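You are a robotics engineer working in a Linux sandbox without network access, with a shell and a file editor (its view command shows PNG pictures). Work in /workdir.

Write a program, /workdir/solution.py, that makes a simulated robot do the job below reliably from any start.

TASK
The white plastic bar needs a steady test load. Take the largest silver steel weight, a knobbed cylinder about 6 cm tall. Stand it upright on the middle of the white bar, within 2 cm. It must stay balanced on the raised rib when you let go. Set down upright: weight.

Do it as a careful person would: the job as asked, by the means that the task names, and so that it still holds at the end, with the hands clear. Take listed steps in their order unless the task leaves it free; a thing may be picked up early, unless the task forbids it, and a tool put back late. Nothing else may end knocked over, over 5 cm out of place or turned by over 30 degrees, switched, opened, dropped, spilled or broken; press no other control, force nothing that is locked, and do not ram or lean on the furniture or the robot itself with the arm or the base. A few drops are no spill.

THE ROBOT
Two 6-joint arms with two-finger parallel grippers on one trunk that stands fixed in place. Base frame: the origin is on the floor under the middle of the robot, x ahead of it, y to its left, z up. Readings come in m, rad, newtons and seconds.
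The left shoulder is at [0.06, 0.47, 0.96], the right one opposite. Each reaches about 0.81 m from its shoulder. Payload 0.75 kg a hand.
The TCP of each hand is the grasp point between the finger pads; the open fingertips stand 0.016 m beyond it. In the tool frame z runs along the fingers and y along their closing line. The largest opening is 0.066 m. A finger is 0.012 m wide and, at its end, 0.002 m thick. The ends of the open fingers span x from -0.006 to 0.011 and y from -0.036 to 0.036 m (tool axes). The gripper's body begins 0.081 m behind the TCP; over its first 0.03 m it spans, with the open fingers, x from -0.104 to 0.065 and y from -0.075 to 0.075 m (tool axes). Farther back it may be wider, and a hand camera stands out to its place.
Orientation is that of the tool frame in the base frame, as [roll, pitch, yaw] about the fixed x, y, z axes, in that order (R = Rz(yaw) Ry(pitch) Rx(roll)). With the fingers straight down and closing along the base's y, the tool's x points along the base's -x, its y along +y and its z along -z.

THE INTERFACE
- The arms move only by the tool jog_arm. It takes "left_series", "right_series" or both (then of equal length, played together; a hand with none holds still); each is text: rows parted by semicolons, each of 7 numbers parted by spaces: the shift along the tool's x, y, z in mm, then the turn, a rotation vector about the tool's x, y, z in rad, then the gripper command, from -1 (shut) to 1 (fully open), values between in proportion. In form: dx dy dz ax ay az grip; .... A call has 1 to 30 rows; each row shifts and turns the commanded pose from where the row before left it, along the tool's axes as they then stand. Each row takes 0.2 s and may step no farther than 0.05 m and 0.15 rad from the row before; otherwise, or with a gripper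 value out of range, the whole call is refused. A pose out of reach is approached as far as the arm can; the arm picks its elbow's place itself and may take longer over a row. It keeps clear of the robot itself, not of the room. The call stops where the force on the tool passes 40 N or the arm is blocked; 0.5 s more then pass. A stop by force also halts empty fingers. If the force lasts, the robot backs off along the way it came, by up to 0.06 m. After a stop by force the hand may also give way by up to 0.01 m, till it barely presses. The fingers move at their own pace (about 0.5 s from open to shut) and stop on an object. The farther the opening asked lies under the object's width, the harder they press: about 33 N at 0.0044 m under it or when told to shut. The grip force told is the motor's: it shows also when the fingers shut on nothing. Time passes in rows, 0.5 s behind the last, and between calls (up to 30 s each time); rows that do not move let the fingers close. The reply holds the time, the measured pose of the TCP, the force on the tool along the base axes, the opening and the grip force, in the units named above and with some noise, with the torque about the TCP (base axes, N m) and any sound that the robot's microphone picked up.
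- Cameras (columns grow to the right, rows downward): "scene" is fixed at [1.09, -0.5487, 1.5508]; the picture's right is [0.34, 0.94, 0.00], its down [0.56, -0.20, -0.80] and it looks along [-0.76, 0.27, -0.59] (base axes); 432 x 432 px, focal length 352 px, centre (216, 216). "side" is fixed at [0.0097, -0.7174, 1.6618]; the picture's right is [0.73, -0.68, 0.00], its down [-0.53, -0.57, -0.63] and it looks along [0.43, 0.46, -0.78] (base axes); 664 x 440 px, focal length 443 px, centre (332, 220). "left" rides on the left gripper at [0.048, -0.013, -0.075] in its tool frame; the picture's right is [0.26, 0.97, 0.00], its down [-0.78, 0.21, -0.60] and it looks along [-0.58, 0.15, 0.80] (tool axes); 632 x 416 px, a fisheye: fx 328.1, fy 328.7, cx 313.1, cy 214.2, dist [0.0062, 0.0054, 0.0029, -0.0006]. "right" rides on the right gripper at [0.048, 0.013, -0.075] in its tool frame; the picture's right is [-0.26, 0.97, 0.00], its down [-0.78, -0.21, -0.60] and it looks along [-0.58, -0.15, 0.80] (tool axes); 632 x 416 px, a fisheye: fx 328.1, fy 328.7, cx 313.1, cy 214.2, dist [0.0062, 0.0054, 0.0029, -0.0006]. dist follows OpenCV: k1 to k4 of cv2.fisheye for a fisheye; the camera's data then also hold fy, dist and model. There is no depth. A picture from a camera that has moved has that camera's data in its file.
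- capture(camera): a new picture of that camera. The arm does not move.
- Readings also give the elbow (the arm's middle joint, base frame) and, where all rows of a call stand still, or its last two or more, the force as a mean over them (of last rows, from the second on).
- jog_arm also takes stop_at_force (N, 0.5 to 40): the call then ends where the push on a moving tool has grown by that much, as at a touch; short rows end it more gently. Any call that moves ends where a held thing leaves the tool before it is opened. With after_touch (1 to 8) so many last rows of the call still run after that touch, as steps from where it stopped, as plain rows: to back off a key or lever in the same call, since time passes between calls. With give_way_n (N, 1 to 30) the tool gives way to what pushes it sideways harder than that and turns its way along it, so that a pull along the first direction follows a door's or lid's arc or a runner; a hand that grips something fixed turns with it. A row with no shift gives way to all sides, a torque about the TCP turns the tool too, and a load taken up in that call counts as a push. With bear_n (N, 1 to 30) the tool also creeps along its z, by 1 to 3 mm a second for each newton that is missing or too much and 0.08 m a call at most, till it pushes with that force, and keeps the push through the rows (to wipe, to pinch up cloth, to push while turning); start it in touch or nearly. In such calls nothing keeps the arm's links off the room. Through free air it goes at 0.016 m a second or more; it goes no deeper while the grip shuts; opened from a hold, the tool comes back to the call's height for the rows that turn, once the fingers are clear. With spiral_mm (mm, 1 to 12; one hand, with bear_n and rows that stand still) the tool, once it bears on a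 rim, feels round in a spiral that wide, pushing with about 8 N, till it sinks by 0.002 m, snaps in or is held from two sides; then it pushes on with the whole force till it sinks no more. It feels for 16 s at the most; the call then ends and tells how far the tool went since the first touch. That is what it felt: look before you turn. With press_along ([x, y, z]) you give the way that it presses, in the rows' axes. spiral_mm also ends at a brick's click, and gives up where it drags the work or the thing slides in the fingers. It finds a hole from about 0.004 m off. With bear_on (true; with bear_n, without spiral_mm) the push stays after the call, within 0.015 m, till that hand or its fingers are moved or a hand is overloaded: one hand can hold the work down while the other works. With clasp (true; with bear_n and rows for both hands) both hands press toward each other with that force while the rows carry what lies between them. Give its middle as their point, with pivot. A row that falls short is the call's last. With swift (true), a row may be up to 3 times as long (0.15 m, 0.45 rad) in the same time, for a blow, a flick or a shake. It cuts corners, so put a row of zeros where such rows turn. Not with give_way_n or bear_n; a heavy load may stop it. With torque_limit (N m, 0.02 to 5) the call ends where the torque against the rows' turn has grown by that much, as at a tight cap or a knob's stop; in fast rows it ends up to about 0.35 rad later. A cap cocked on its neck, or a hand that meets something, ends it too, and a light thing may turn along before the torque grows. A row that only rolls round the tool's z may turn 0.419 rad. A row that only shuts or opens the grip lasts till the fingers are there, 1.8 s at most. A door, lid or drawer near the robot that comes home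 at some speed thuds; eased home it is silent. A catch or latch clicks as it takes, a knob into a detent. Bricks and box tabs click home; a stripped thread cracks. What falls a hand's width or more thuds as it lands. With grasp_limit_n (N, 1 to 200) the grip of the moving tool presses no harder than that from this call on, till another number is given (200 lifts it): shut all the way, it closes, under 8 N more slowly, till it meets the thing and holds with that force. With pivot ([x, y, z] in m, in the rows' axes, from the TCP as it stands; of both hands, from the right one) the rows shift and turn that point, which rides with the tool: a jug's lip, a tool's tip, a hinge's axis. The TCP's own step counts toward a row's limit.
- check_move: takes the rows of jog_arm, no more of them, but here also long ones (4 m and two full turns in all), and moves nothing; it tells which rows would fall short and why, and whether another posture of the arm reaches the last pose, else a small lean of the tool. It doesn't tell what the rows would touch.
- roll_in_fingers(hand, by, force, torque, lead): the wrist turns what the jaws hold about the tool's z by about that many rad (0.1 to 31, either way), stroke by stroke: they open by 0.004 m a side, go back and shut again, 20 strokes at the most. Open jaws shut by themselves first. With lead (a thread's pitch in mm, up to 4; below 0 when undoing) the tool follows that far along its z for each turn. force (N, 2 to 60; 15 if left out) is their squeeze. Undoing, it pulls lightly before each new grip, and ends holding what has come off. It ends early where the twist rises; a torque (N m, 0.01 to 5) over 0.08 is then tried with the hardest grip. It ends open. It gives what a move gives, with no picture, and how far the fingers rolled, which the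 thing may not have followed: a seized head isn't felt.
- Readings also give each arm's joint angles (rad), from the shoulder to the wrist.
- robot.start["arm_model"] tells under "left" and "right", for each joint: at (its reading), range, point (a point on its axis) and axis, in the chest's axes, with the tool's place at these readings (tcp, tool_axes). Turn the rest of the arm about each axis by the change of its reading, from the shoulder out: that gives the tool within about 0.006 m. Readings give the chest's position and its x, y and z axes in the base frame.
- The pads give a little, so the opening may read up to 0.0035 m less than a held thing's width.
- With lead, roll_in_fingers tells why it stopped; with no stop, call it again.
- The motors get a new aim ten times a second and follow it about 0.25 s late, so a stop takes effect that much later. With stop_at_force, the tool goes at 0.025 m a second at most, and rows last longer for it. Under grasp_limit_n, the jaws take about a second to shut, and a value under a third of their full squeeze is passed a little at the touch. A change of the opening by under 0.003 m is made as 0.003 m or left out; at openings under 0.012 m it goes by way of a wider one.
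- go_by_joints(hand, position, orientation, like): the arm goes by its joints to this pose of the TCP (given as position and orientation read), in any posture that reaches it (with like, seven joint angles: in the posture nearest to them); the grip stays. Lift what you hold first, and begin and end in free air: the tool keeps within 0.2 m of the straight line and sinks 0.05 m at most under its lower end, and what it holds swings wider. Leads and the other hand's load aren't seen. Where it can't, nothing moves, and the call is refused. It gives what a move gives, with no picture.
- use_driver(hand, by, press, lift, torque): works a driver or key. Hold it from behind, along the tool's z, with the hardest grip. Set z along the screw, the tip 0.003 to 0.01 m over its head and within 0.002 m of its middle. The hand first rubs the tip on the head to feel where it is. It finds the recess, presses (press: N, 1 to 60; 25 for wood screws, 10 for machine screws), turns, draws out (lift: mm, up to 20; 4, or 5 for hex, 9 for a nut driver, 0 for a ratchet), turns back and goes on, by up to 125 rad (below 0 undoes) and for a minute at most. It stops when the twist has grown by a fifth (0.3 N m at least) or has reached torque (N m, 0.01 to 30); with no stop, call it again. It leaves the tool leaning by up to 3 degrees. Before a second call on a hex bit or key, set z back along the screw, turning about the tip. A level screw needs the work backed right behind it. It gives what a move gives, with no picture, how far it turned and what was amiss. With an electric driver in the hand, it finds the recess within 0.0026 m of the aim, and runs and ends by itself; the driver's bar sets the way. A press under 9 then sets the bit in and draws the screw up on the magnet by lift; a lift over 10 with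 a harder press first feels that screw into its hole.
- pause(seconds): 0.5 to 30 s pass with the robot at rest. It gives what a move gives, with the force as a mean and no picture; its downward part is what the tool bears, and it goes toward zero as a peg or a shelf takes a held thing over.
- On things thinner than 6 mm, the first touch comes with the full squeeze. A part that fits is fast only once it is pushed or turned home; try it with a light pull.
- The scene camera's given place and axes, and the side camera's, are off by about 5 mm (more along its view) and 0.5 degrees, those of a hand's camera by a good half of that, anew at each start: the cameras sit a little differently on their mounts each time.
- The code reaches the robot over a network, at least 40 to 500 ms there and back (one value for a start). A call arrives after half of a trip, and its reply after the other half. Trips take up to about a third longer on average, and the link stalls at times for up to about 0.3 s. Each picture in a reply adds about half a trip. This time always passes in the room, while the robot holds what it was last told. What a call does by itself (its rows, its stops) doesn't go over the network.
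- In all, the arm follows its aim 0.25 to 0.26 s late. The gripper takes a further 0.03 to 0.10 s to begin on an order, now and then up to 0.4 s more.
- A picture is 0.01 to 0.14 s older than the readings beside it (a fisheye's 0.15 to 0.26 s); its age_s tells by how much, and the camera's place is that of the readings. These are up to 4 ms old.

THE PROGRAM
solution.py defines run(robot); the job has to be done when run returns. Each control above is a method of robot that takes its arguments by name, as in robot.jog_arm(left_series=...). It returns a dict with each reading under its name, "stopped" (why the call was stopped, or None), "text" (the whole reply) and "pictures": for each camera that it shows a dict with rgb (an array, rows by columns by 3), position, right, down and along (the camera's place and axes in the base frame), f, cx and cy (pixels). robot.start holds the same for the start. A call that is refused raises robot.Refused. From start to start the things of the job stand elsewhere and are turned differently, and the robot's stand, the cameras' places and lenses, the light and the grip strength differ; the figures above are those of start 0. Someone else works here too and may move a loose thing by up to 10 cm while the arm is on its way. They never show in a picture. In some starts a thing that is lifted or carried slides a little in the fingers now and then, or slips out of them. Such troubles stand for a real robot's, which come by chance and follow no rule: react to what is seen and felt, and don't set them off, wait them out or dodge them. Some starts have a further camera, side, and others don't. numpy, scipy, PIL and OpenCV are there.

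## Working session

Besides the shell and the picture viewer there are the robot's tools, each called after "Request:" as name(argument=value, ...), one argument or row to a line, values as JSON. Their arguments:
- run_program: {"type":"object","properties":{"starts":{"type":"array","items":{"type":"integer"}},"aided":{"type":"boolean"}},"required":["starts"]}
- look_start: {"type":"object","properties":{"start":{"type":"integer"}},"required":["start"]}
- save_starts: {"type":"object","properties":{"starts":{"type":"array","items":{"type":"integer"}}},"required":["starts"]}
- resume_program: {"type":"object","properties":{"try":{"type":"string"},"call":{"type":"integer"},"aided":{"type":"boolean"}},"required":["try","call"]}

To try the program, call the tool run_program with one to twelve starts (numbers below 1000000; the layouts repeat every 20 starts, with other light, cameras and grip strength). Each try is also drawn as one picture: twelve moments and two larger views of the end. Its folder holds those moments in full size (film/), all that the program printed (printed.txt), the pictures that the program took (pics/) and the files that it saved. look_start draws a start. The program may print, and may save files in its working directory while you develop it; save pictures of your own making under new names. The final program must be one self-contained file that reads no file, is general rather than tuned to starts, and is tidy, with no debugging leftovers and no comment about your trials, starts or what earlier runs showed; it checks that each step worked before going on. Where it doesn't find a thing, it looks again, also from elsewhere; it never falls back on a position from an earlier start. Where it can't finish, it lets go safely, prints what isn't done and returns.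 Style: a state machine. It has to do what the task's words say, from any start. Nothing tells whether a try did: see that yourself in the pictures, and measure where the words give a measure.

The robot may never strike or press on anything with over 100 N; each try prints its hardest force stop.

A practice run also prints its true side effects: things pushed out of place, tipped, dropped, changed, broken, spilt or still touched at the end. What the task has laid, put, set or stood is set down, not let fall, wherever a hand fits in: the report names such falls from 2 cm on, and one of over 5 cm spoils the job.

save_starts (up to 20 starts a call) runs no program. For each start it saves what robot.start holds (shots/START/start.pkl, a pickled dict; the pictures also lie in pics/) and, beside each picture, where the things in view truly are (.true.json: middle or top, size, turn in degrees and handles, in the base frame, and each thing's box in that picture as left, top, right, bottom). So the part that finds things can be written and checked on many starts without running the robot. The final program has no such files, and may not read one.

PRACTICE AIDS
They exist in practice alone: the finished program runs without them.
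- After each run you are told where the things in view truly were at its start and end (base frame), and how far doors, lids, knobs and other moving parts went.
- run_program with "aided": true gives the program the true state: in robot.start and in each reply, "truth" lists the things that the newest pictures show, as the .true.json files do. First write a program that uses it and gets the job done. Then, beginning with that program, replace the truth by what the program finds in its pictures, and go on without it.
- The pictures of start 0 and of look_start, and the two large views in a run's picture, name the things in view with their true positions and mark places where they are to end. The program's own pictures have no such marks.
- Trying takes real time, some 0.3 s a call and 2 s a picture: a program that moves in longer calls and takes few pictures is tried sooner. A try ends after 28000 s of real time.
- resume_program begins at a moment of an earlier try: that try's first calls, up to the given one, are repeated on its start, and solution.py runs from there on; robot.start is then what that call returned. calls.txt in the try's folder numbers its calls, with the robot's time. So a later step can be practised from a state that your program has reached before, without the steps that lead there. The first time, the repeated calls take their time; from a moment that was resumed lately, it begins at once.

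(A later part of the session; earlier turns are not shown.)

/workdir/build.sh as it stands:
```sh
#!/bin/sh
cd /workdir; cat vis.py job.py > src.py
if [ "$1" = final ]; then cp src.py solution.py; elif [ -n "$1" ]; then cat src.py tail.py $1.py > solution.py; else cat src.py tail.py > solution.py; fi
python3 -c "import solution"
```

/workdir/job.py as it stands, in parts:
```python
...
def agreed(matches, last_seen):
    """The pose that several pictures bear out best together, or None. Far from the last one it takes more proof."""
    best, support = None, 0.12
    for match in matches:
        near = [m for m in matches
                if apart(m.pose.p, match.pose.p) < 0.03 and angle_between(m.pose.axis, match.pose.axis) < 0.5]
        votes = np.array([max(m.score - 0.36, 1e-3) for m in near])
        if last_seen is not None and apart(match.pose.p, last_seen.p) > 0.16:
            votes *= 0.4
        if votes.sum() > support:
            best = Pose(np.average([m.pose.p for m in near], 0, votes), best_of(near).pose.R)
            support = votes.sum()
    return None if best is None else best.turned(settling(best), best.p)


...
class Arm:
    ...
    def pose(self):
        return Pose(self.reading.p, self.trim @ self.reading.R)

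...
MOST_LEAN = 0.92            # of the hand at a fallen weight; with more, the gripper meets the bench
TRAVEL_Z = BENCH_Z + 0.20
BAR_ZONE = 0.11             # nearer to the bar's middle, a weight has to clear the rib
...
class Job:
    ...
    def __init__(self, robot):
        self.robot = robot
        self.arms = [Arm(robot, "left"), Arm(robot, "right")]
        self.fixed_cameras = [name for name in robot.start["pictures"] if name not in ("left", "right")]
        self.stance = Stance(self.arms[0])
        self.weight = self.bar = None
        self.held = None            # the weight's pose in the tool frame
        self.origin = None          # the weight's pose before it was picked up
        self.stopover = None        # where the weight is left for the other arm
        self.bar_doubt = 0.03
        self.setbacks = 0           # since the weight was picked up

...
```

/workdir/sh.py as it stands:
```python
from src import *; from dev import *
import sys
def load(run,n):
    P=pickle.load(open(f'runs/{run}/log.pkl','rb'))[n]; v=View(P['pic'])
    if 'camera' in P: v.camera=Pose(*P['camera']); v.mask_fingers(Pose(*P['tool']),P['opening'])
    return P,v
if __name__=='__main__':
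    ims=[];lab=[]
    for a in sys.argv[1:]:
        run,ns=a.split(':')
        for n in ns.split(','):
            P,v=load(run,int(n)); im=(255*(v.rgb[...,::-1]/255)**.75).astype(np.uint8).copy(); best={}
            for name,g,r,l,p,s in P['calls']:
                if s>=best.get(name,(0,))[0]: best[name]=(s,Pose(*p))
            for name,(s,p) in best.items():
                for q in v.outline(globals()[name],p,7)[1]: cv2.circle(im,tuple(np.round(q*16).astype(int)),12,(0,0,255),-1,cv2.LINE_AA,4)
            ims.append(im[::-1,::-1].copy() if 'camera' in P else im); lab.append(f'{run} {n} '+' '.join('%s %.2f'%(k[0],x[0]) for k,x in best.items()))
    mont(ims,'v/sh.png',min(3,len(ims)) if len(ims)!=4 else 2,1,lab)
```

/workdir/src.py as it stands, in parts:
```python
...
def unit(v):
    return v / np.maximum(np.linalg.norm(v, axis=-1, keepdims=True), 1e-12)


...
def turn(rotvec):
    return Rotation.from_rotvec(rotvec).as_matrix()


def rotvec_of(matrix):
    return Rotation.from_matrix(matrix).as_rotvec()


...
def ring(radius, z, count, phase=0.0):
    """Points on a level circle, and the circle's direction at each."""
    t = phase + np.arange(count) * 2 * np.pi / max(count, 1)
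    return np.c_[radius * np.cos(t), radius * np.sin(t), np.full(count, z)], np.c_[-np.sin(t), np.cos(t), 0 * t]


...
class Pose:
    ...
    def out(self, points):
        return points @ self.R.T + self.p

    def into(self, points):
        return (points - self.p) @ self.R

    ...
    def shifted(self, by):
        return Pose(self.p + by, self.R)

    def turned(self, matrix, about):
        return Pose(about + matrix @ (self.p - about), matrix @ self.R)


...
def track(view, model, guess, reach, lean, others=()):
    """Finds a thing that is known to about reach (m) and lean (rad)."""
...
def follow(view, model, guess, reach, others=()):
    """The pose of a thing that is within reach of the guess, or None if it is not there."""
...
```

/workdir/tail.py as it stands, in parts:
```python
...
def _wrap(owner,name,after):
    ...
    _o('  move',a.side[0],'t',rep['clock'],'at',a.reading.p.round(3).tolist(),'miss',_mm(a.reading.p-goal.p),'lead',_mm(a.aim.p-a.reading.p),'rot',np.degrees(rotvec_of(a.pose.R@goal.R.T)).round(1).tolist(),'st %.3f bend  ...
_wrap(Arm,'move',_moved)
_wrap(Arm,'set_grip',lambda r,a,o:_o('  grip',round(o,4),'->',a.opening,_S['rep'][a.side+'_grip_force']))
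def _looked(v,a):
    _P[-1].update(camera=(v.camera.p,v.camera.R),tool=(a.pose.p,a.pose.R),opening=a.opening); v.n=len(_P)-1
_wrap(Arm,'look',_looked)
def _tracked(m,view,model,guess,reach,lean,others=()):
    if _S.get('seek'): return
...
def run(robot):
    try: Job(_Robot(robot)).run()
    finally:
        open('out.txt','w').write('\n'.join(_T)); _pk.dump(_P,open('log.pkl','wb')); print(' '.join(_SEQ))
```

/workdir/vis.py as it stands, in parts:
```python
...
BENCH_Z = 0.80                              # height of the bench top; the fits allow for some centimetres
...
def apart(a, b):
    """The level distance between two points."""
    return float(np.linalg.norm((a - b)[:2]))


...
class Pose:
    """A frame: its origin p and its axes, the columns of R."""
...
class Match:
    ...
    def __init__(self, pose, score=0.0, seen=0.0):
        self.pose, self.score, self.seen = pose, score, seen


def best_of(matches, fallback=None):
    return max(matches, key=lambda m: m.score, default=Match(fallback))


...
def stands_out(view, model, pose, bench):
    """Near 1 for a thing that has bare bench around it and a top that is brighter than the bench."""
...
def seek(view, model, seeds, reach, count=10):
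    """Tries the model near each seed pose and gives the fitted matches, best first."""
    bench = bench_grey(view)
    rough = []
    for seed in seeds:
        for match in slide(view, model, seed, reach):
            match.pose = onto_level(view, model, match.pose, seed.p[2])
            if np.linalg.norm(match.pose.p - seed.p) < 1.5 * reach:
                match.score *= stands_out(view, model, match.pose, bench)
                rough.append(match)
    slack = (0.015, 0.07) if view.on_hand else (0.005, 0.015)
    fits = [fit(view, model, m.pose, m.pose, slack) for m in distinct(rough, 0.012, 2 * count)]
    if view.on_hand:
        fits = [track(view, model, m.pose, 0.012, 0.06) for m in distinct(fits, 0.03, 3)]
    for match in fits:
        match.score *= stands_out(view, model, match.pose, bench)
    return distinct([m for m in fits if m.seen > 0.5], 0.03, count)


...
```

View /workdir/v/sh.png

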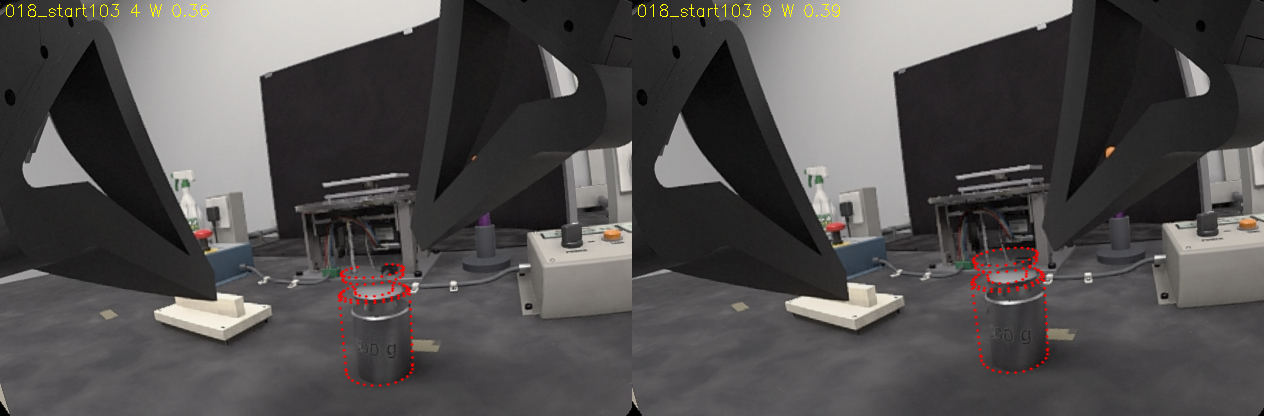

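```bash
cd /workdir && export OMP_NUM_THREADS=1 && python3 - <<'E'
def edit(f,pairs):
    s=open(f).read()
    for a,b in pairs:
        assert s.count(a)==1,(s.count(a),a); s=s.replace(a,b)
    open(f,'w').write(s)
edit('vis.py',[('''        self.pose, self.score, self.seen = pose, score, seen
''','''        self.pose, self.score, self.seen = pose, score, seen
        self.doubt = 0.005      # of its place, as far as the camera's own place is unsure
'''),
('''        match.score *= stands_out(view, model, match.pose, bench)
    return distinct''','''        match.score *= stands_out(view, model, match.pose, bench)
        match.doubt = slack[0]
    return distinct''')])
edit('job.py',[('''            best = Pose(np.average([m.pose.p for m in near], 0, votes), best_of(near).pose.R)
''','''            trust = votes / [m.doubt ** 2 for m in near]
            best = Pose(np.average([m.pose.p for m in near], 0, trust), near[trust.argmax()].pose.R)
'''),
('''        self.bar_doubt = 0.03
        self.setbacks = 0 ''','''        self.weight_doubt = self.bar_doubt = FIRST_DOUBT
        self.setbacks = 0 '''),
('''        self.stopover = None
        if fallen''','''        again = self.origin is not None and apart(self.origin.p, self.weight.p) < 0.02
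        self.weight_doubt = min(self.weight_doubt + 0.015, 2 * FIRST_DOUBT) if again else FIRST_DOUBT
        self.origin, self.stopover = self.weight, None
        if fallen'''),
("        doubt = 0.03\n","        doubt = self.weight_doubt\n"),
('''        self.bar_doubt = 0.03
        for _ in range(6):''','''        self.bar_doubt = FIRST_DOUBT + 0.01 * self.setbacks
        for _ in range(6):'''),
('''        self.bar_doubt = 0.03
        if apart''','''        self.bar_doubt = FIRST_DOUBT + 0.01 * self.setbacks
        if apart'''),
('''TRAVEL_Z = BENCH_Z''','''FIRST_DOUBT = 0.03          # how far a thing may seem out of place when a hand's camera first sees it
TRAVEL_Z = BENCH_Z''')])
edit('tail.py',[("_wrap(Arm,'move',_moved)\n","""_wrap(Arm,'move',_moved)
_J=[]
def _played(r,a,poses):
    rep=_S['rep']; _J.append(dict(side=a.side,aim=(a.aim.p,a.aim.R),read=(a.reading.p,a.reading.R),q=a.joints,F=rep[a.side+'_contact_force'],M=rep[a.side+'_ft_torque'],holds=a.holds,n=len(poses),path=[(p.p,p.R) for p in poses],stopped=rep['stopped']))
_wrap(Arm,'play',_played)
"""),("_pk.dump(_P,open('log.pkl','wb'));","_pk.dump(_P,open('log.pkl','wb')); _pk.dump(dict(J=_J,model=robot.start['arm_model'],chest=(robot.start['chest position'],robot.start['chest axes'])),open('joints.pkl','wb'));")])
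E
./build.sh; python3 -c "
import pickle,pprint; s=pickle.load(open('shots/3/start.pkl','rb')); pprint.pprint(s['arm_model']['right'],width=200,compact=True); print(s['right_joint angles'], s.keys())"
```

```text
{'at': [0.72885, 0.20979, 0.0, 1.45456, 0.00192, 1.4872, 0.72798],
 'axis': [[0.0, 0.0, 1.0], [-0.666, 0.746, 0.0], [0.0, 0.0, 0.0], [-0.666, 0.746, 0.0], [0.7427, 0.663, -0.0935], [-0.6658, 0.7461, 0.002], [-0.0089, -0.0052, -0.9999]],
 'point': [[0.06, -0.47, -0.0481], [0.06, -0.47, 0.0], [0.06, -0.47, 0.0], [0.1501, -0.3896, 0.281], [0.2986, -0.257, 0.2623], [0.3729, -0.1907, 0.253], [0.372, -0.1912, 0.1482]],
 'range': [[-3.05433, 3.05433], [-1.81514, 1.22173], [0.0, 0.0], [0.03491, 3.10669], [-3.05433, 3.05433], [-1.8326, 2.19911], [-3.05433, 3.05433]],
 'slides': [False, False, False, False, False, False, False],
 'tcp': [0.3712, -0.1917, 0.0532],
 'tool_axes': [[-1.0, 0.0001, 0.0081], [0.0001, 1.0, -0.0052], [-0.0081, -0.0052, -1.0]]}
[0.73, 0.209, 0.0, 1.454, 0.002, 1.487, 0.728] dict_keys(['stopped', 'text', 'clock', 'left_position', 'left_orientation', 'left_contact_force', 'left_ft_torque', 'left_grip_width', 'left_grip_force', 'left_joint angles', 'left_elbow', 'right_position', 'right_orientation', 'right_contact_force', 'right_ft_torque', 'right_grip_width', 'right_grip_force', 'right_joint angles', 'right_elbow', 'chest position', 'chest axes', 'pictures', 'arm_model'])
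```

Request:
run_program(
  starts=[103,120,131,146],
)

```text
start 103: the program ran to its end; ended at 116 s after 61 calls; force stops 0; side effects: none; picture: runs/019_start103/film.png
truly, at the start (base frame, m): 500 g test weight middle [0.43, -0.12, 0.831], turned -90.0 degrees; white bar middle [0.45, 0.08, 0.818], turned -90.0 degrees; meter switch middle [0.563, -0.267, 0.857], turned to 60.0 degrees (shut 0.0, open 60.0); log button middle [0.537, -0.335, 0.852], slid to -0.0 (shut 0.0, open 0.004); tare button middle [0.575, -0.313, 0.852], slid to -0.0 (shut 0.0, open 0.004); plus jog button middle [0.542, 0.273, 0.856], slid to -0.0 (shut 0.0, open 0.004); clear button middle [0.575, -0.357, 0.852], slid to -0.0 (shut 0.0, open 0.004); rubber tip middle [0.695, -0.175, 0.937], turned -90.0 degrees; unit dial middle [0.563, -0.403, 0.857], turned to -40.0 degrees (shut -40.0, open 40.0); stop knob middle [0.593, 0.249, 0.879], slid to 0.0 (shut 0.0, open 0.008); minus jog button middle [0.542, 0.313, 0.856], slid to -0.0 (shut 0.0, open 0.004); sweep button middle [0.542, 0.357, 0.856], slid to -0.0 (shut 0.0, open 0.004); touch probe middle [0.695, -0.175, 0.872], turned -90.0 degrees
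truly, at the end (base frame, m): 500 g test weight middle [0.45, 0.081, 0.868], turned -80.0 degrees; white bar middle [0.45, 0.08, 0.818], turned -90.0 degrees; go button middle [0.542, 0.437, 0.856], slid to -0.0 (shut 0.0, open 0.004); home button middle [0.542, 0.397, 0.856], slid to -0.0 (shut 0.0, open 0.004); sweep button middle [0.542, 0.357, 0.856], slid to -0.0 (shut 0.0, open 0.004); drive switch middle [0.589, 0.433, 0.861], turned to 60.0 degrees (shut 0.0, open 60.0); unit dial middle [0.563, -0.403, 0.857], turned to -40.0 degrees (shut -40.0, open 40.0); minus jog button middle [0.542, 0.313, 0.856], slid to -0.0 (shut 0.0, open 0.004); speed dial middle [0.589, 0.373, 0.861], turned to 40.0 degrees (shut -40.0, open 40.0); log button middle [0.537, -0.335, 0.852], slid to -0.0 (shut 0.0, open 0.004); 20 g test weight middle [0.54, -0.513, 0.819], turned -90.0 degrees; 50 g test weight middle [0.54, -0.541, 0.822], turned -90.0 degrees; 100 g test weight middle [0.54, -0.575, 0.826], turned -90.0 degrees; thin bar middle [0.55, 0.585, 0.818], turned -87.0 degrees; plus jog button middle [0.542, 0.273, 0.856], slid to -0.0 (shut 0.0, open 0.004); clear button middle [0.575, -0.357, 0.852], slid to -0.0 (shut 0.0, open 0.004)
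truly, parts that move: meter switch turns from 0 (shut) to 60 (open) degrees: 60 at the start, 60 to 60 on the way, 60 at the end; log button slides from 0 (shut) to 4 (open) mm: -0 at the start, -0 to -0 on the way, -0 at the end; tare button slides from 0 (shut) to 4 (open) mm: -0 at the start, -0 to -0 on the way, -0 at the end; plus jog button slides from 0 (shut) to 4 (open) mm: -0 at the start, -0 to -0 on the way, -0 at the end; clear button slides from 0 (shut) to 4 (open) mm: -0 at the start, -0 to -0 on the way, -0 at the end; unit dial turns from -40 (shut) to 40 (open) degrees: -40 at the start, -40 to -40 on the way, -40 at the end; stop knob slides from 0 (shut) to 8 (open) mm: 0 at the start, 0 to 0 on the way, 0 at the end; minus jog button slides from 0 (shut) to 4 (open) mm: -0 at the start, -0 to -0 on the way, -0 at the end
The weight stands on the middle of the rib.
survey plan(r50/-12) approach grasp carry align lower release check

start 120: the program ran to its end; ended at 192 s after 118 calls; force stops 0; side effects: none; picture: runs/019_start120/film.png
truly, at the start (base frame, m): 500 g test weight middle [0.53, -0.12, 0.831], turned -90.0 degrees; white bar middle [0.55, 0.08, 0.818], turned -90.0 degrees; meter switch middle [0.663, -0.267, 0.857], turned to 60.0 degrees (shut 0.0, open 60.0); log button middle [0.637, -0.335, 0.852], slid to -0.0 (shut 0.0, open 0.004); tare button middle [0.675, -0.313, 0.852], slid to -0.0 (shut 0.0, open 0.004); clear button middle [0.675, -0.357, 0.852], slid to -0.0 (shut 0.0, open 0.004); unit dial middle [0.663, -0.403, 0.857], turned to -40.0 degrees (shut -40.0, open 40.0); rubber tip middle [0.795, -0.175, 0.937], turned -90.0 degrees; touch probe middle [0.795, -0.175, 0.872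], turned -90.0 degrees
truly, at the end (base frame, m): 500 g test weight middle [0.551, 0.082, 0.868], turned -59.0 degrees; white bar middle [0.55, 0.08, 0.818], turned -90.0 degrees; go button middle [0.642, 0.437, 0.856], slid to -0.0 (shut 0.0, open 0.004); home button middle [0.642, 0.397, 0.856], slid to -0.0 (shut 0.0, open 0.004); sweep button middle [0.642, 0.357, 0.856], slid to -0.0 (shut 0.0, open 0.004); unit dial middle [0.663, -0.403, 0.857], turned to -40.0 degrees (shut -40.0, open 40.0); minus jog button middle [0.642, 0.313, 0.856], slid to -0.0 (shut 0.0, open 0.004); 20 g test weight middle [0.64, -0.513, 0.819], turned -90.0 degrees; 50 g test weight middle [0.64, -0.541, 0.822], turned -90.0 degrees; drive switch middle [0.689, 0.433, 0.861], turned to 60.0 degrees (shut 0.0, open 60.0); 100 g test weight middle [0.64, -0.575, 0.826], turned -90.0 degrees; speed dial middle [0.689, 0.373, 0.861], turned to 40.0 degrees (shut -40.0, open 40.0); 200 g test weight middle [0.64, -0.615, 0.831], turned -90.0 degrees; weight block middle [0.64, -0.569, 0.808], turned -90.0 degrees; plus jog button middle [0.642, 0.273, 0.856], slid to -0.0 (shut 0.0, open 0.004); clear button middle [0.675, -0.357, 0.852], slid to -0.0 (shut 0.0, open 0.004)
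truly, parts that move: meter switch turns from 0 (shut) to 60 (open) degrees: 60 at the start, 60 to 60 on the way, 60 at the end; log button slides from 0 (shut) to 4 (open) mm: -0 at the start, -0 to -0 on the way, -0 at the end; tare button slides from 0 (shut) to 4 (open) mm: -0 at the start, -0 to -0 on the way, -0 at the end; clear button slides from 0 (shut) to 4 (open) mm: -0 at the start, -0 to -0 on the way, -0 at the end; unit dial turns from -40 (shut) to 40 (open) degrees: -40 at the start, -40 to -40 on the way, -40 at the end; go button slides from 0 (shut) to 4 (open) mm: -0 at the start, -0 to -0 on the way, -0 at the end; home button slides from 0 (shut) to 4 (open) mm: -0 at the start, -0 to -0 on the way, -0 at the end; sweep button slides from 0 (shut) to 4 (open) mm: -0 at the start, -0 to -0 on the way, -0 at the end
The weight stands on the middle of the rib.
survey plan(r45/-12 relay) approach grasp carry set_aside plan(l50/-12) approach recover survey plan(l50/-12) approach grasp carry align lower release check

start 131: the program ran to its end; ended at 154 s after 104 calls; force stops 0; side effects: none; picture: runs/019_start131/film.png
truly, at the start (base frame, m): 500 g test weight middle [0.53, -0.07, 0.831], turned -90.0 degrees; white bar middle [0.55, 0.13, 0.818], turned -90.0 degrees; 200 g test weight middle [0.64, -0.565, 0.831], turned -90.0 degrees; plus jog button middle [0.642, 0.323, 0.856], slid to -0.0 (shut 0.0, open 0.004); 100 g test weight middle [0.64, -0.525, 0.826], turned -90.0 degrees; stop knob middle [0.693, 0.299, 0.879], slid to 0.0 (shut 0.0, open 0.008); minus jog button middle [0.642, 0.363, 0.856], slid to -0.0 (shut 0.0, open 0.004); weight block middle [0.64, -0.519, 0.808], turned -90.0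 degrees; 50 g test weight middle [0.64, -0.491, 0.822], turned -90.0 degrees
truly, at the end (base frame, m): 500 g test weight middle [0.55, 0.13, 0.868], turned -64.0 degrees; white bar middle [0.55, 0.13, 0.818], turned -90.0 degrees; plus jog button middle [0.642, 0.323, 0.856], slid to -0.0 (shut 0.0, open 0.004); drive switch middle [0.689, 0.483, 0.861], turned to 60.0 degrees (shut 0.0, open 60.0); speed dial middle [0.689, 0.423, 0.861], turned to 40.0 degrees (shut -40.0, open 40.0); 50 g test weight middle [0.64, -0.491, 0.822], turned -90.0 degrees; 100 g test weight middle [0.64, -0.525, 0.826], turned -90.0 degrees; 20 g test weight middle [0.64, -0.463, 0.819], turned -90.0 degrees; 200 g test weight middle [0.64, -0.565, 0.831], turned -90.0 degrees; unit dial middle [0.663, -0.353, 0.857], turned to -40.0 degrees (shut -40.0, open 40.0); weight block middle [0.64, -0.519, 0.808], turned -90.0 degrees; log button middle [0.637, -0.285, 0.852], slid to -0.0 (shut 0.0, open 0.004); stop knob middle [0.693, 0.299, 0.879], slid to 0.0 (shut 0.0, open 0.008); thin bar middle [0.65, 0.635, 0.818], turned -87.0 degrees; clear button middle [0.675, -0.307, 0.852], slid to -0.0 (shut 0.0, open 0.004); angle dial middle [0.731, 0.357, 0.861], turned to 120.0 degrees (shut -120.0, open 120.0)
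truly, parts that move: plus jog button slides from 0 (shut) to 4 (open) mm: -0 at the start, -0 to -0 on the way, -0 at the end; stop knob slides from 0 (shut) to 8 (open) mm: 0 at the start, 0 to 0 on the way, 0 at the end; minus jog button slides from 0 (shut) to 4 (open) mm: -0 at the start, -0 to -0 on the way, -0 at the end; home button slides from 0 (shut) to 4 (open) mm: -0 at the start, -0 to -0 on the way, -0 at the end; sweep button slides from 0 (shut) to 4 (open) mm: -0 at the start, -0 to -0 on the way, -0 at the end; drive switch turns from 0 (shut) to 60 (open) degrees: 60 at the start, 60 to 60 on the way, 60 at the end; speed dial turns from -40 (shut) to 40 (open) degrees: 40 at the start, 40 to 40 on the way, 40 at the end; angle dial turns from -120 (shut) to 120 (open) degrees: 120 at the start, 120 to 120 on the way, 120 at the end
The weight stands on the middle of the rib.
survey plan(r50/-12 relay) approach grasp carry set_aside plan(l50/-12) approach grasp carry align lower release check

start 146: the program ran to its end; ended at 113 s after 70 calls; force stops 0; side effects: none; picture: runs/019_start146/film.png
truly, at the start (base frame, m): 500 g test weight middle [0.43, -0.12, 0.831], turned -90.0 degrees; white bar middle [0.45, 0.08, 0.818], turned -90.0 degrees; plus jog button middle [0.542, 0.273, 0.856], slid to -0.0 (shut 0.0, open 0.004); meter switch middle [0.563, -0.267, 0.857], turned to 60.0 degrees (shut 0.0, open 60.0); stop knob middle [0.593, 0.249, 0.879], slid to 0.0 (shut 0.0, open 0.008); minus jog button middle [0.542, 0.313, 0.856], slid to -0.0 (shut 0.0, open 0.004); tare button middle [0.575, -0.313, 0.852], slid to -0.0 (shut 0.0, open 0.004); sweep button middle [0.542, 0.357, 0.856], slid to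 -0.0 (shut 0.0, open 0.004); rubber tip middle [0.695, -0.175, 0.937], turned -90.0 degrees; angle dial middle [0.631, 0.307, 0.861], turned to 120.0 degrees (shut -120.0, open 120.0); home button middle [0.542, 0.397, 0.856], slid to -0.0 (shut 0.0, open 0.004); turntable middle [0.704, 0.0, 0.909], turned to 90.0 degrees (shut 0.0, open 90.0); speed dial middle [0.589, 0.373, 0.861], turned to 40.0 degrees (shut -40.0, open 40.0); unit dial middle [0.563, -0.403, 0.857], turned to -40.0 degrees (shut -40.0, open 40.0); force plate middle [0.722, 0.0, 0.937], slid to -0.0 (shut 0.0, open 0.0); touch probe middle [0.695, -0.175, 0.872], turned -90.0 degrees
truly, at the end (base frame, m): 500 g test weight middle [0.451, 0.081, 0.868], turned -76.0 degrees; white bar middle [0.45, 0.08, 0.818], turned -90.0 degrees; go button middle [0.542, 0.437, 0.856], slid to -0.0 (shut 0.0, open 0.004); home button middle [0.542, 0.397, 0.856], slid to -0.0 (shut 0.0, open 0.004); sweep button middle [0.542, 0.357, 0.856], slid to -0.0 (shut 0.0, open 0.004); drive switch middle [0.589, 0.433, 0.861], turned to 60.0 degrees (shut 0.0, open 60.0); unit dial middle [0.563, -0.403, 0.857], turned to -40.0 degrees (shut -40.0, open 40.0); minus jog button middle [0.542, 0.313, 0.856], slid to -0.0 (shut 0.0, open 0.004); speed dial middle [0.589, 0.373, 0.861], turned to 40.0 degrees (shut -40.0, open 40.0); 20 g test weight middle [0.54, -0.513, 0.819], turned -90.0 degrees; 50 g test weight middle [0.54, -0.541, 0.822], turned -90.0 degrees; 100 g test weight middle [0.54, -0.575, 0.826], turned -90.0 degrees; clear button middle [0.575, -0.357, 0.852], slid to -0.0 (shut 0.0, open 0.004); thin bar middle [0.55, 0.585, 0.818], turned -87.0 degrees; plus jog button middle [0.542, 0.273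, 0.856], slid to -0.0 (shut 0.0, open 0.004); 200 g test weight middle [0.54, -0.615, 0.831], turned -90.0 degrees
truly, parts that move: plus jog button slides from 0 (shut) to 4 (open) mm: -0 at the start, -0 to -0 on the way, -0 at the end; meter switch turns from 0 (shut) to 60 (open) degrees: 60 at the start, 60 to 60 on the way, 60 at the end; stop knob slides from 0 (shut) to 8 (open) mm: 0 at the start, 0 to 0 on the way, 0 at the end; minus jog button slides from 0 (shut) to 4 (open) mm: -0 at the start, -0 to -0 on the way, -0 at the end; tare button slides from 0 (shut) to 4 (open) mm: -0 at the start, -0 to -0 on the way, -0 at the end; sweep button slides from 0 (shut) to 4 (open) mm: -0 at the start, -0 to -0 on the way, -0 at the end; angle dial turns from -120 (shut) to 120 (open) degrees: 120 at the start, 120 to 120 on the way, 120 at the end; home button slides from 0 (shut) to 4 (open) mm: -0 at the start, -0 to -0 on the way, -0 at the end
The weight stands on the middle of the rib.
survey plan(r50/-12) approach recover survey plan(r50/-12) approach grasp carry align lower release check
```

```bash
cd /workdir && export OMP_NUM_THREADS=1 && cat > jf.py <<'E'
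from src import *
import pickle,sys
class Chain:
    def __init__(s,model,chest):
        c=Pose(chest[0],np.transpose(chest[1])); k=[0,1,3,4,5,6]; s.k=k
        s.at=np.array(model['at'])[k]; s.pts=c.out(np.array(model['point']))[k]; s.axes=(np.array(model['axis'])@c.R.T)[k]
        s.tool=c@Pose(model['tcp'],Rotation.from_matrix(np.transpose(model['tool_axes'])).as_matrix())
    def fk(s,q):
        T=Pose(np.zeros(3)); P=[];A=[]
        for p,a,d in zip(s.pts,s.axes,q-s.at):
            P.append(T.out(p));A.append(T.R@a); T=T.turned(turn(unit(A[-1])*d),P[-1])
        tool=T@s.tool; return tool,np.vstack([np.cross(A,tool.p-np.array(P)).T,np.array(A).T])
    def ik(s,goal,q):
        q=q.copy()
        for _ in range(8):
            t,J=s.fk(q); q+=np.linalg.solve(J,np.r_[goal.p-t.p,rotvec_of(goal.R@t.R.T)])
        return q
def data(run):
    D=pickle.load(open(f'runs/{run}/joints.pkl','rb')); ch={k:Chain(D['model'][k],D['chest']) for k in ('left','right')}; prev={k:ch[k].at for k in ch}; out=[]
    for j in D['J']:
        c=ch[j['side']]; q0=np.array(j['q'])[c.k]; q=c.ik(Pose(*j['read']),q0); qa=c.ik(Pose(*j['aim']),q0)
        out.append(dict(j,q=q,lead=qa-q,dq=q-prev[j['side']],err=q-q0,tau=c.fk(q)[1].T@np.r_[j['F'],j['M']],J=c.fk(q)[1])); prev[j['side']]=q
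    return out
if __name__=='__main__':
    f=lambda v,k=1000:' '.join('%5.0f'%(k*x) for x in v)
    for d in data(sys.argv[1]): print(d['side'][0],'H' if d['holds'] else ' ','dq',f(d['dq']),'| lead',f(d['lead']),'| tau',f(d['tau'],100))
E
python3 jf.py 019_start131
```

```text
l   dq  -911  -446   495    13   -45  -910 | lead    10   -18     3   -12     1     9 | tau    24    28  -374    13  -288     1
r   dq    -1     1    -2     1     3    -1 | lead     1    -1     0    -2    -1     1 | tau    -7   -21   -32    -8   -11     0
r   dq  1540    80   344  -755 -1180  1633 | lead    -5     2    -6    23   -21   -17 | tau  -128  -177   -23    -9    82     9
r   dq     0   181   102  -712  -141   748 | lead    -2    -4     5    -9   -17    21 | tau    83  -262  -264   -23    -1     7
r   dq   -24    -2    75  -107   -31   166 | lead    -3   -39     3     1   -14     9 | tau   144   220  -292   -21   -83     9
r   dq   -70   118  -251   361   -45  -427 | lead    -0    -0   -10     3   -16    11 | tau   -33  -156   256    11   112    -8
r   dq     3    34    -2  -137   -19   137 | lead     4    -0    -8   -24   -19    36 | tau   -84  -249    79    14    90     9
r   dq    -1   103   -73  -128   -11   127 | lead    -1    -5   -10   -14   -13    26 | tau    13  -309   114    18    61    10
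r   dq   -18    61   -53   -66   -16    54 | lead     1    -4   -11    -1   -10    15 | tau    54  -311    96    17    43    10
r   dq    -4    49   -48   -13    -3    10 | lead     1    -3   -14    10   -11     3 | tau    -4  -361    64     7    67     3
r H dq    -1     1    -4    10    -4   -15 | lead     1    -5    -9    -0    -7    18 | tau    84  -210   151     0    39   -10
r H dq    -1    -6    -9   260     3  -259 | lead     2   -41    -4    18    -3    -4 | tau    59   248   163     1   -37   -10
r H dq    -0    -9    -3   226    21  -227 | lead     2   -69    -9    34    -5   -23 | tau   -56   752   374    21    26    -4
r H dq     1   -38    -6   183    29  -186 | lead     2   -66   -15    41    -6   -31 | tau  -106   799   475    22    89    -7
r H dq   103    -3   -38    60    14   -56 | lead     4   -39   -12    10   -12    -3 | tau  -145   488   560    20   170   -12
r H dq   104    70   -95   -28     8    27 | lead     3   -26   -10    65   -14   -57 | tau  -190    27   257    21   159    12
r H dq     1    18     1  -106   -18   104 | lead     2   -22    -5    79   -15   -66 | tau   -33   -66   -41     6    26     9
r H dq    -0    20    -1   -64   -11    64 | lead     3   -25    -0    60   -16   -47 | tau     4   -48   -37     5    20     7
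r H dq     0     7     3   -56    -7    56 | lead     2   -22    -2    72   -15   -58 | tau    69   -48   -92     5   -14    10
r H dq    -0     9     1   -45    -4    47 | lead     2   -23    -2    78   -16   -66 | tau   -13   -90  -101     2    11    10
r H dq    -1     3    -1     1    -5    -6 | lead     3   -18    -0    36   -15   -18 | tau    49  -133     6    -5    29    -6
r H dq    -0     2     1   -31    -2    36 | lead     4   -12    -0    25   -17   -11 | tau   -31  -367   -93     3    50     9
r H dq    -0     3     0   -49    -5    49 | lead     4    -7    -0    31   -15   -16 | tau   -30  -405  -146     1    32    10
r   dq     0     6    -2     4    -2    -9 | lead     4   -12     2    26   -13    -8 | tau   -28  -250  -109     1    31     9
r   dq    -0    -7     1   212    14  -215 | lead     4   -52    -4    53    -1   -36 | tau    19   535    74    -2   -59    -9
r   dq     1   -49    -3   202    41  -206 | lead     4   -51   -15    52    -1   -36 | tau   -45   489   335    15    67    -6
r   dq    34  -219   252  -227    -4   253 | lead     5   -45    -2    47    -8   -31 | tau   108   301  -229    -7  -114     6
r   dq     8  -127  -124   513   202  -535 | lead    -3   -47   -11    38    -4   -24 | tau   -42   443   317    16    71    -7
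r   dq  -963  -518    26   479  1278  -656 | lead   -16   -14   -16    12     7   -17 | tau    16   216   194     5   -49     9
l   dq    -7   -17    10     7    -2    -7 | lead    17    -1    -7   -20     3    16 | tau    25    25   -27    12   -35     2
l   dq   695   259   194   743 -1201  -945 | lead     7    10    -2   -16    -5    19 | tau   -52  -209   -32   -13    34   -10
l   dq     8   196   131   915  -136  -957 | lead     3    11     8     3    -6    -2 | tau   -22  -238  -238    18    40    -8
l   dq   -30   -35    99   323   -51  -298 | lead     2   -23    11    44    -6   -43 | tau    -9   276  -190     6     9   -10
l   dq    27   125  -234  -316   -28   316 | lead     7    12    -9   -19    -3    18 | tau    26  -146   244   -14    25     6
l   dq     7    30   -15    -8    18    -1 | lead     5    14   -10    -2     3     0 | tau   -24  -230   156   -25    -2   -11
l   dq    17   101   -70   167    -1  -159 | lead     3    14   -12   -12     0    11 | tau    13  -315    59   -15    13    -9
l   dq     1    72   -51    86     4   -87 | lead     5    13   -11    -4    -1     6 | tau    15  -183   206   -16   -18     1
l   dq     8    52   -51    25     0   -17 | lead     5     9    -6    -2    -7     2 | tau   -94  -274   109   -20    12   -12
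l H dq     4     1    -2     4    -3    -5 | lead     1     8    -4    -7    -4     7 | tau    -3  -239   206    -8    46    10
l H dq    -1   -65   -11  -670    -9   682 | lead     3   -46   -12     4    -2    -3 | tau   -46   644   326   -19   -32     9
l H dq    -0   -58   -30  -340    42   346 | lead     3   -51   -11   -19    -2    23 | tau    61   742   441   -23    63    11
l H dq   -94   -62    89   158   -20  -154 | lead     0   -50     4   -29    -9    27 | tau  -138   542  -156    -5  -113   -13
l H dq  -110   -30    76   184   -10  -189 | lead    -1   -44     0    -2    -9    -6 | tau   -63   642    41     1   -46     6
l H dq    -6    94  -213  -338    34   347 | lead     0    -2   -12   -21    -7    18 | tau   126   117   472   -25   197     6
l H dq     4    22    -2    74   -21   -75 | lead     1    -2    -4     3    -5    -6 | tau    -0   -12   140   -16    76    -5
l H dq     0    12     9   119   -13  -121 | lead     2    -1     4    -4    -7     1 | tau   -57   -80  -104    -2    -3    -9
l H dq     1     8    15    97   -10  -102 | lead     1    -2     6     8    -6    -9 | tau   -36   -53   -71    -4    14    -9
l H dq     0     9     5    64    -1   -69 | lead    -2    -3     7     6    -8    -4 | tau    24   -58  -101     1    24    -8
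l H dq    -3     3     6    38    -1   -38 | lead    -3    -2     5     9    -6   -10 | tau    46   -31   -81    -1    31    -9
l H dq    -1     5     1    36     0   -37 | lead    -3    -3     5    -3    -6     2 | tau   -22   -34   -39    -6    22    -9
l H dq    -3     4     1    22     1   -25 | lead    -2    -1     2    -8    -7     9 | tau    83   -96   -80    -6    48   -13
l H dq     1     2     1    38    -3   -36 | lead    -3     5     3     2    -5    -4 | tau   -11  -148   -78    -6    30   -11
l   dq     0     0     2    28    -4   -24 | lead    -3     5     2   -27    -1    20 | tau    33  -137   -56    -4    40    -9
l   dq    -2     1     0   -41     5    36 | lead    -0     4     1    14    -6   -16 | tau   131   -77   125    -2    44     8
l   dq     0   -10    -8  -261    15   270 | lead    -0   -32    -4     1    -5    -6 | tau   123   411   238   -11    30     6
l   dq    -1   -40   -21  -214    32   219 | lead     1   -34    -2    -8    -7     5 | tau   123   466   302   -16    57     4
l   dq   -45  -215   212    95    23  -121 | lead     0   -27    10    -0    -6    -4 | tau     4   202  -284    20  -132    -6
l   dq    -4   -66   -53  -297    87   312 | lead     4   -28    -3   -20    -8    17 | tau   129   441   323   -15    77     5
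l   dq  -463  -392  -134  -732  1304   934 | lead    10   -18   -11   -18     5    15 | tau    12   226   165    16   -81    -1
```

```bash
cd /workdir && export OMP_NUM_THREADS=1 && nproc && cat > t2.py <<'E'
from sh import *
import time,glob,multiprocessing as mp
def one(run):
    PP=pickle.load(open(f'runs/{run}/log.pkl','rb')); out=[]; rng=np.random.default_rng(1)
    idx=[]
    for n,P in enumerate(PP):
        c={x[0]:x for x in P['calls']}
        if 'Bar' in c and 'Weight' in c and c['Bar'][5]>.5 and P.get('opening',1)<.039:
            b=Pose(*c['Bar'][4]); w=Pose(*c['Weight'][4]); rel=b.into(w.p)
            if np.hypot(*rel[:2])<.015 and .006<rel[2]-.037<.022: idx.append((n,b,w,rel[2]-.037))
    for n,b,w,gap in idx[:1]+idx[-1:]:
        P,v=load(run,n); res=''
        for k in range(8):
            d=rng.normal(0,1,3)*[1,1,.3]; d=d/np.linalg.norm(d)*rng.uniform(.012,.028)
            g=b.turned(turn(rng.normal(0,1,3)*[.025,.025,.05]),b.p).shifted(d)
            r=follow(v,Bar,g,.03,[(Weight,w)])
            res+='-' if r is None else ('+' if np.linalg.norm(r.p-b.p)<.002 else '[%.0f]'%(1000*np.linalg.norm(r.p-b.p)))
        out.append('%s %d gap %.0f %s'%(run,n,gap*1000,res))
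    return out
runs=[r.split('/')[1] for r in sorted(glob.glob('runs/01[1289]*/log.pkl'))]
with mp.Pool(4) as p:
    for o in p.map(one,runs): print(' | '.join(o))
E
timeout 560 python3 t2.py
```

```text
1
011_start10 15 gap 13 ++++++++ | 011_start10 17 gap 8 ++++++++
011_start11 34 gap 18 ++[11]+++++ | 011_start11 36 gap 7 +[4]++++++
011_start17 15 gap 14 ++[15]+++++ | 011_start17 17 gap 9 ++++++++
011_start19 16 gap 15 ++++[15]+++ | 011_start19 18 gap 9 +++++[10]++
011_start48 39 gap 17 ++++++[11]+ | 011_start48 41 gap 7 ++-+-+[13]+
012_start100 31 gap 16 ++++++++ | 012_start100 34 gap 7 ++++++-+
012_start101 15 gap 15 ++++-+++ | 012_start101 19 gap 6 +++++[12]++
012_start102 15 gap 17 -++++++- | 012_start102 20 gap 12 -+++--++
012_start103 29 gap 14 ++++++++ | 012_start103 31 gap 9 [15]+++++++
012_start104 14 gap 17 ++[5]+[11]+++ | 012_start104 17 gap 9 ++[53]+++++
012_start105 40 gap 15 ++++++++ | 012_start105 43 gap 9 ++++++++



018_start105 57 gap 19 -[21]+[7][7]+[40][42] | 018_start105 59 gap 6 [19]+[7][18][19][37]+[7]
018_start107 42 gap 19 ++++++++ | 018_start107 44 gap 11 ++++++++
018_start108 31 gap 20 ++++++++ | 018_start108 34 gap 7 ++++++++
019_start103 17 gap 13 ++++[10]+++ | 019_start103 19 gap 7 ++[56]+++++
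019_start120 39 gap 15 ++++++++ | 019_start120 41 gap 9 ++-+++[10]+
019_start131 35 gap 19 ++++++[13]+ | 019_start131 37 gap 7 +++++[7]++
019_start146 21 gap 16 ++++++++ | 019_start146 23 gap 8 ++[56]+++++
```

```bash
cd /workdir && export OMP_NUM_THREADS=1 && cat > t3.py <<'E'
from sh import *
import time,glob
def thorough(v,model,g,reach,lean,others):
    best=track(v,model,g,reach,lean,others); s=[best.score]
    for _ in range(3):
        m=track(v,model,Pose(best.pose.p,g.R),reach/2,lean,others)
        if m.score<best.score+.02: break
        best=m
    return best
def grid(v,model,g,reach,lean,others):
    return best_of(track(v,model,g.shifted(d),reach*.6,lean,others) for d in np.vstack([[0,0,0],ring(reach*.6,0,4,.78)[0]]))
def one(run):
    PP=pickle.load(open(f'runs/{run}/log.pkl','rb')); rng=np.random.default_rng(1)
    idx=[]
    for n,P in enumerate(PP):
        c={x[0]:x for x in P['calls']}
        if 'Bar' in c and 'Weight' in c and c['Bar'][5]>.5 and P.get('opening',1)<.039:
            b=Pose(*c['Bar'][4]); w=Pose(*c['Weight'][4]); rel=b.into(w.p)
            if np.hypot(*rel[:2])<.015 and .006<rel[2]-.037<.022: idx.append((n,b,w,rel[2]-.037,c['Bar'][5]))
    for n,b,w,gap,sc in idx[:1]+idx[-1:]:
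        P,v=load(run,n); res=[]
        for k in range(8):
            d=rng.normal(0,1,3)*[1,1,.3]; d=d/np.linalg.norm(d)*rng.uniform(.012,.028)
            g=b.turned(turn(rng.normal(0,1,3)*[.025,.025,.05]),b.p).shifted(d)
            e=lambda m:1000*np.linalg.norm(m.pose.p-b.p)
            m=track(v,Bar,g,.03,.08,[(Weight,w)])
            if e(m)>2:
                t=time.time();a=thorough(v,Bar,g,.03,.08,[(Weight,w)]);t1=time.time();c=grid(v,Bar,g,.03,.08,[(Weight,w)]);t2=time.time()
                res.append('%.0f/%.2f>%.0f(%.1fs),%.0f(%.1fs)'%(e(m),m.score,e(a),t1-t,e(c),t2-t1))
        if res: print(run,n,'true %.2f'%sc,' '.join(res),flush=True)
for r in sorted(glob.glob('runs/01[1289]*/log.pkl')): one(r.split('/')[1])
E
timeout 570 python3 t3.py
```

```text
011_start11 34 true 0.65 11/0.58>0(1.1s),0(1.8s)
011_start11 36 true 0.65 4/0.56>0(1.2s),0(1.9s)
011_start17 15 true 0.77 15/0.51>0(1.1s),0(1.7s)
011_start19 16 true 0.80 15/0.52>0(1.0s),0(1.8s)
011_start19 18 true 0.75 10/0.47>0(1.1s),0(1.8s)
011_start48 39 true 0.79 11/0.64>0(1.3s),0(1.6s)
011_start48 41 true 0.73 64/0.40>59(1.0s),0(1.9s) 31/0.35>0(1.5s),0(1.8s) 13/0.47>0(1.2s),0(1.9s)
012_start100 34 true 0.73 8/0.45>0(1.3s),0(1.8s)
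012_start101 15 true 0.85 28/0.46>28(0.7s),0(1.8s)
012_start101 19 true 0.76 12/0.52>0(1.1s),0(1.8s)
012_start102 15 true 0.84 72/0.62>72(0.6s),0(1.5s) 71/0.64>71(0.7s),0(1.6s)
012_start102 20 true 0.81 27/0.56>27(0.7s),0(1.6s) 26/0.59>0(1.0s),0(1.6s) 27/0.59>0(1.0s),0(1.6s)
012_start103 31 true 0.81 15/0.57>0(0.9s),0(1.4s)
012_start104 14 true 0.79 5/0.64>0(1.1s),0(1.8s) 11/0.60>0(1.2s),0(1.8s)
012_start104 17 true 0.80 53/0.51>53(0.7s),0(1.7s)
018_start105 57 true 0.80 29/0.33>0(1.1s),0(1.4s) 21/0.67>21(0.6s),14(1.4s) 7/0.70>7(0.6s),0(1.5s) 7/0.71>0(0.8s),0(1.3s) 40/0.65>40(0.5s),0(1.2s) 42/0.63>22(0.8s),0(1.3s)
018_start105 59 true 0.86 19/0.78>19(0.5s),0(1.3s) 7/0.80>0(0.8s),0(1.3s) 18/0.78>0(0.8s),0(1.3s) 19/0.78>0(0.8s),0(1.4s) 37/0.68>37(0.6s),0(1.3s) 7/0.80>0(0.8s),0(1.3s)
019_start103 17 true 0.77 10/0.52>0(1.1s),0(1.9s)
019_start103 19 true 0.78 56/0.47>56(0.7s),0(1.7s)
019_start120 41 true 0.70 46/0.45>46(0.8s),0(1.9s) 10/0.47>0(1.2s),0(1.9s)
019_start131 35 true 0.81 13/0.65>0(1.1s),0(1.7s)
019_start131 37 true 0.68 7/0.50>0(1.1s),0(1.8s)
019_start146 23 true 0.78 56/0.52>56(0.7s),0(1.7s)
```

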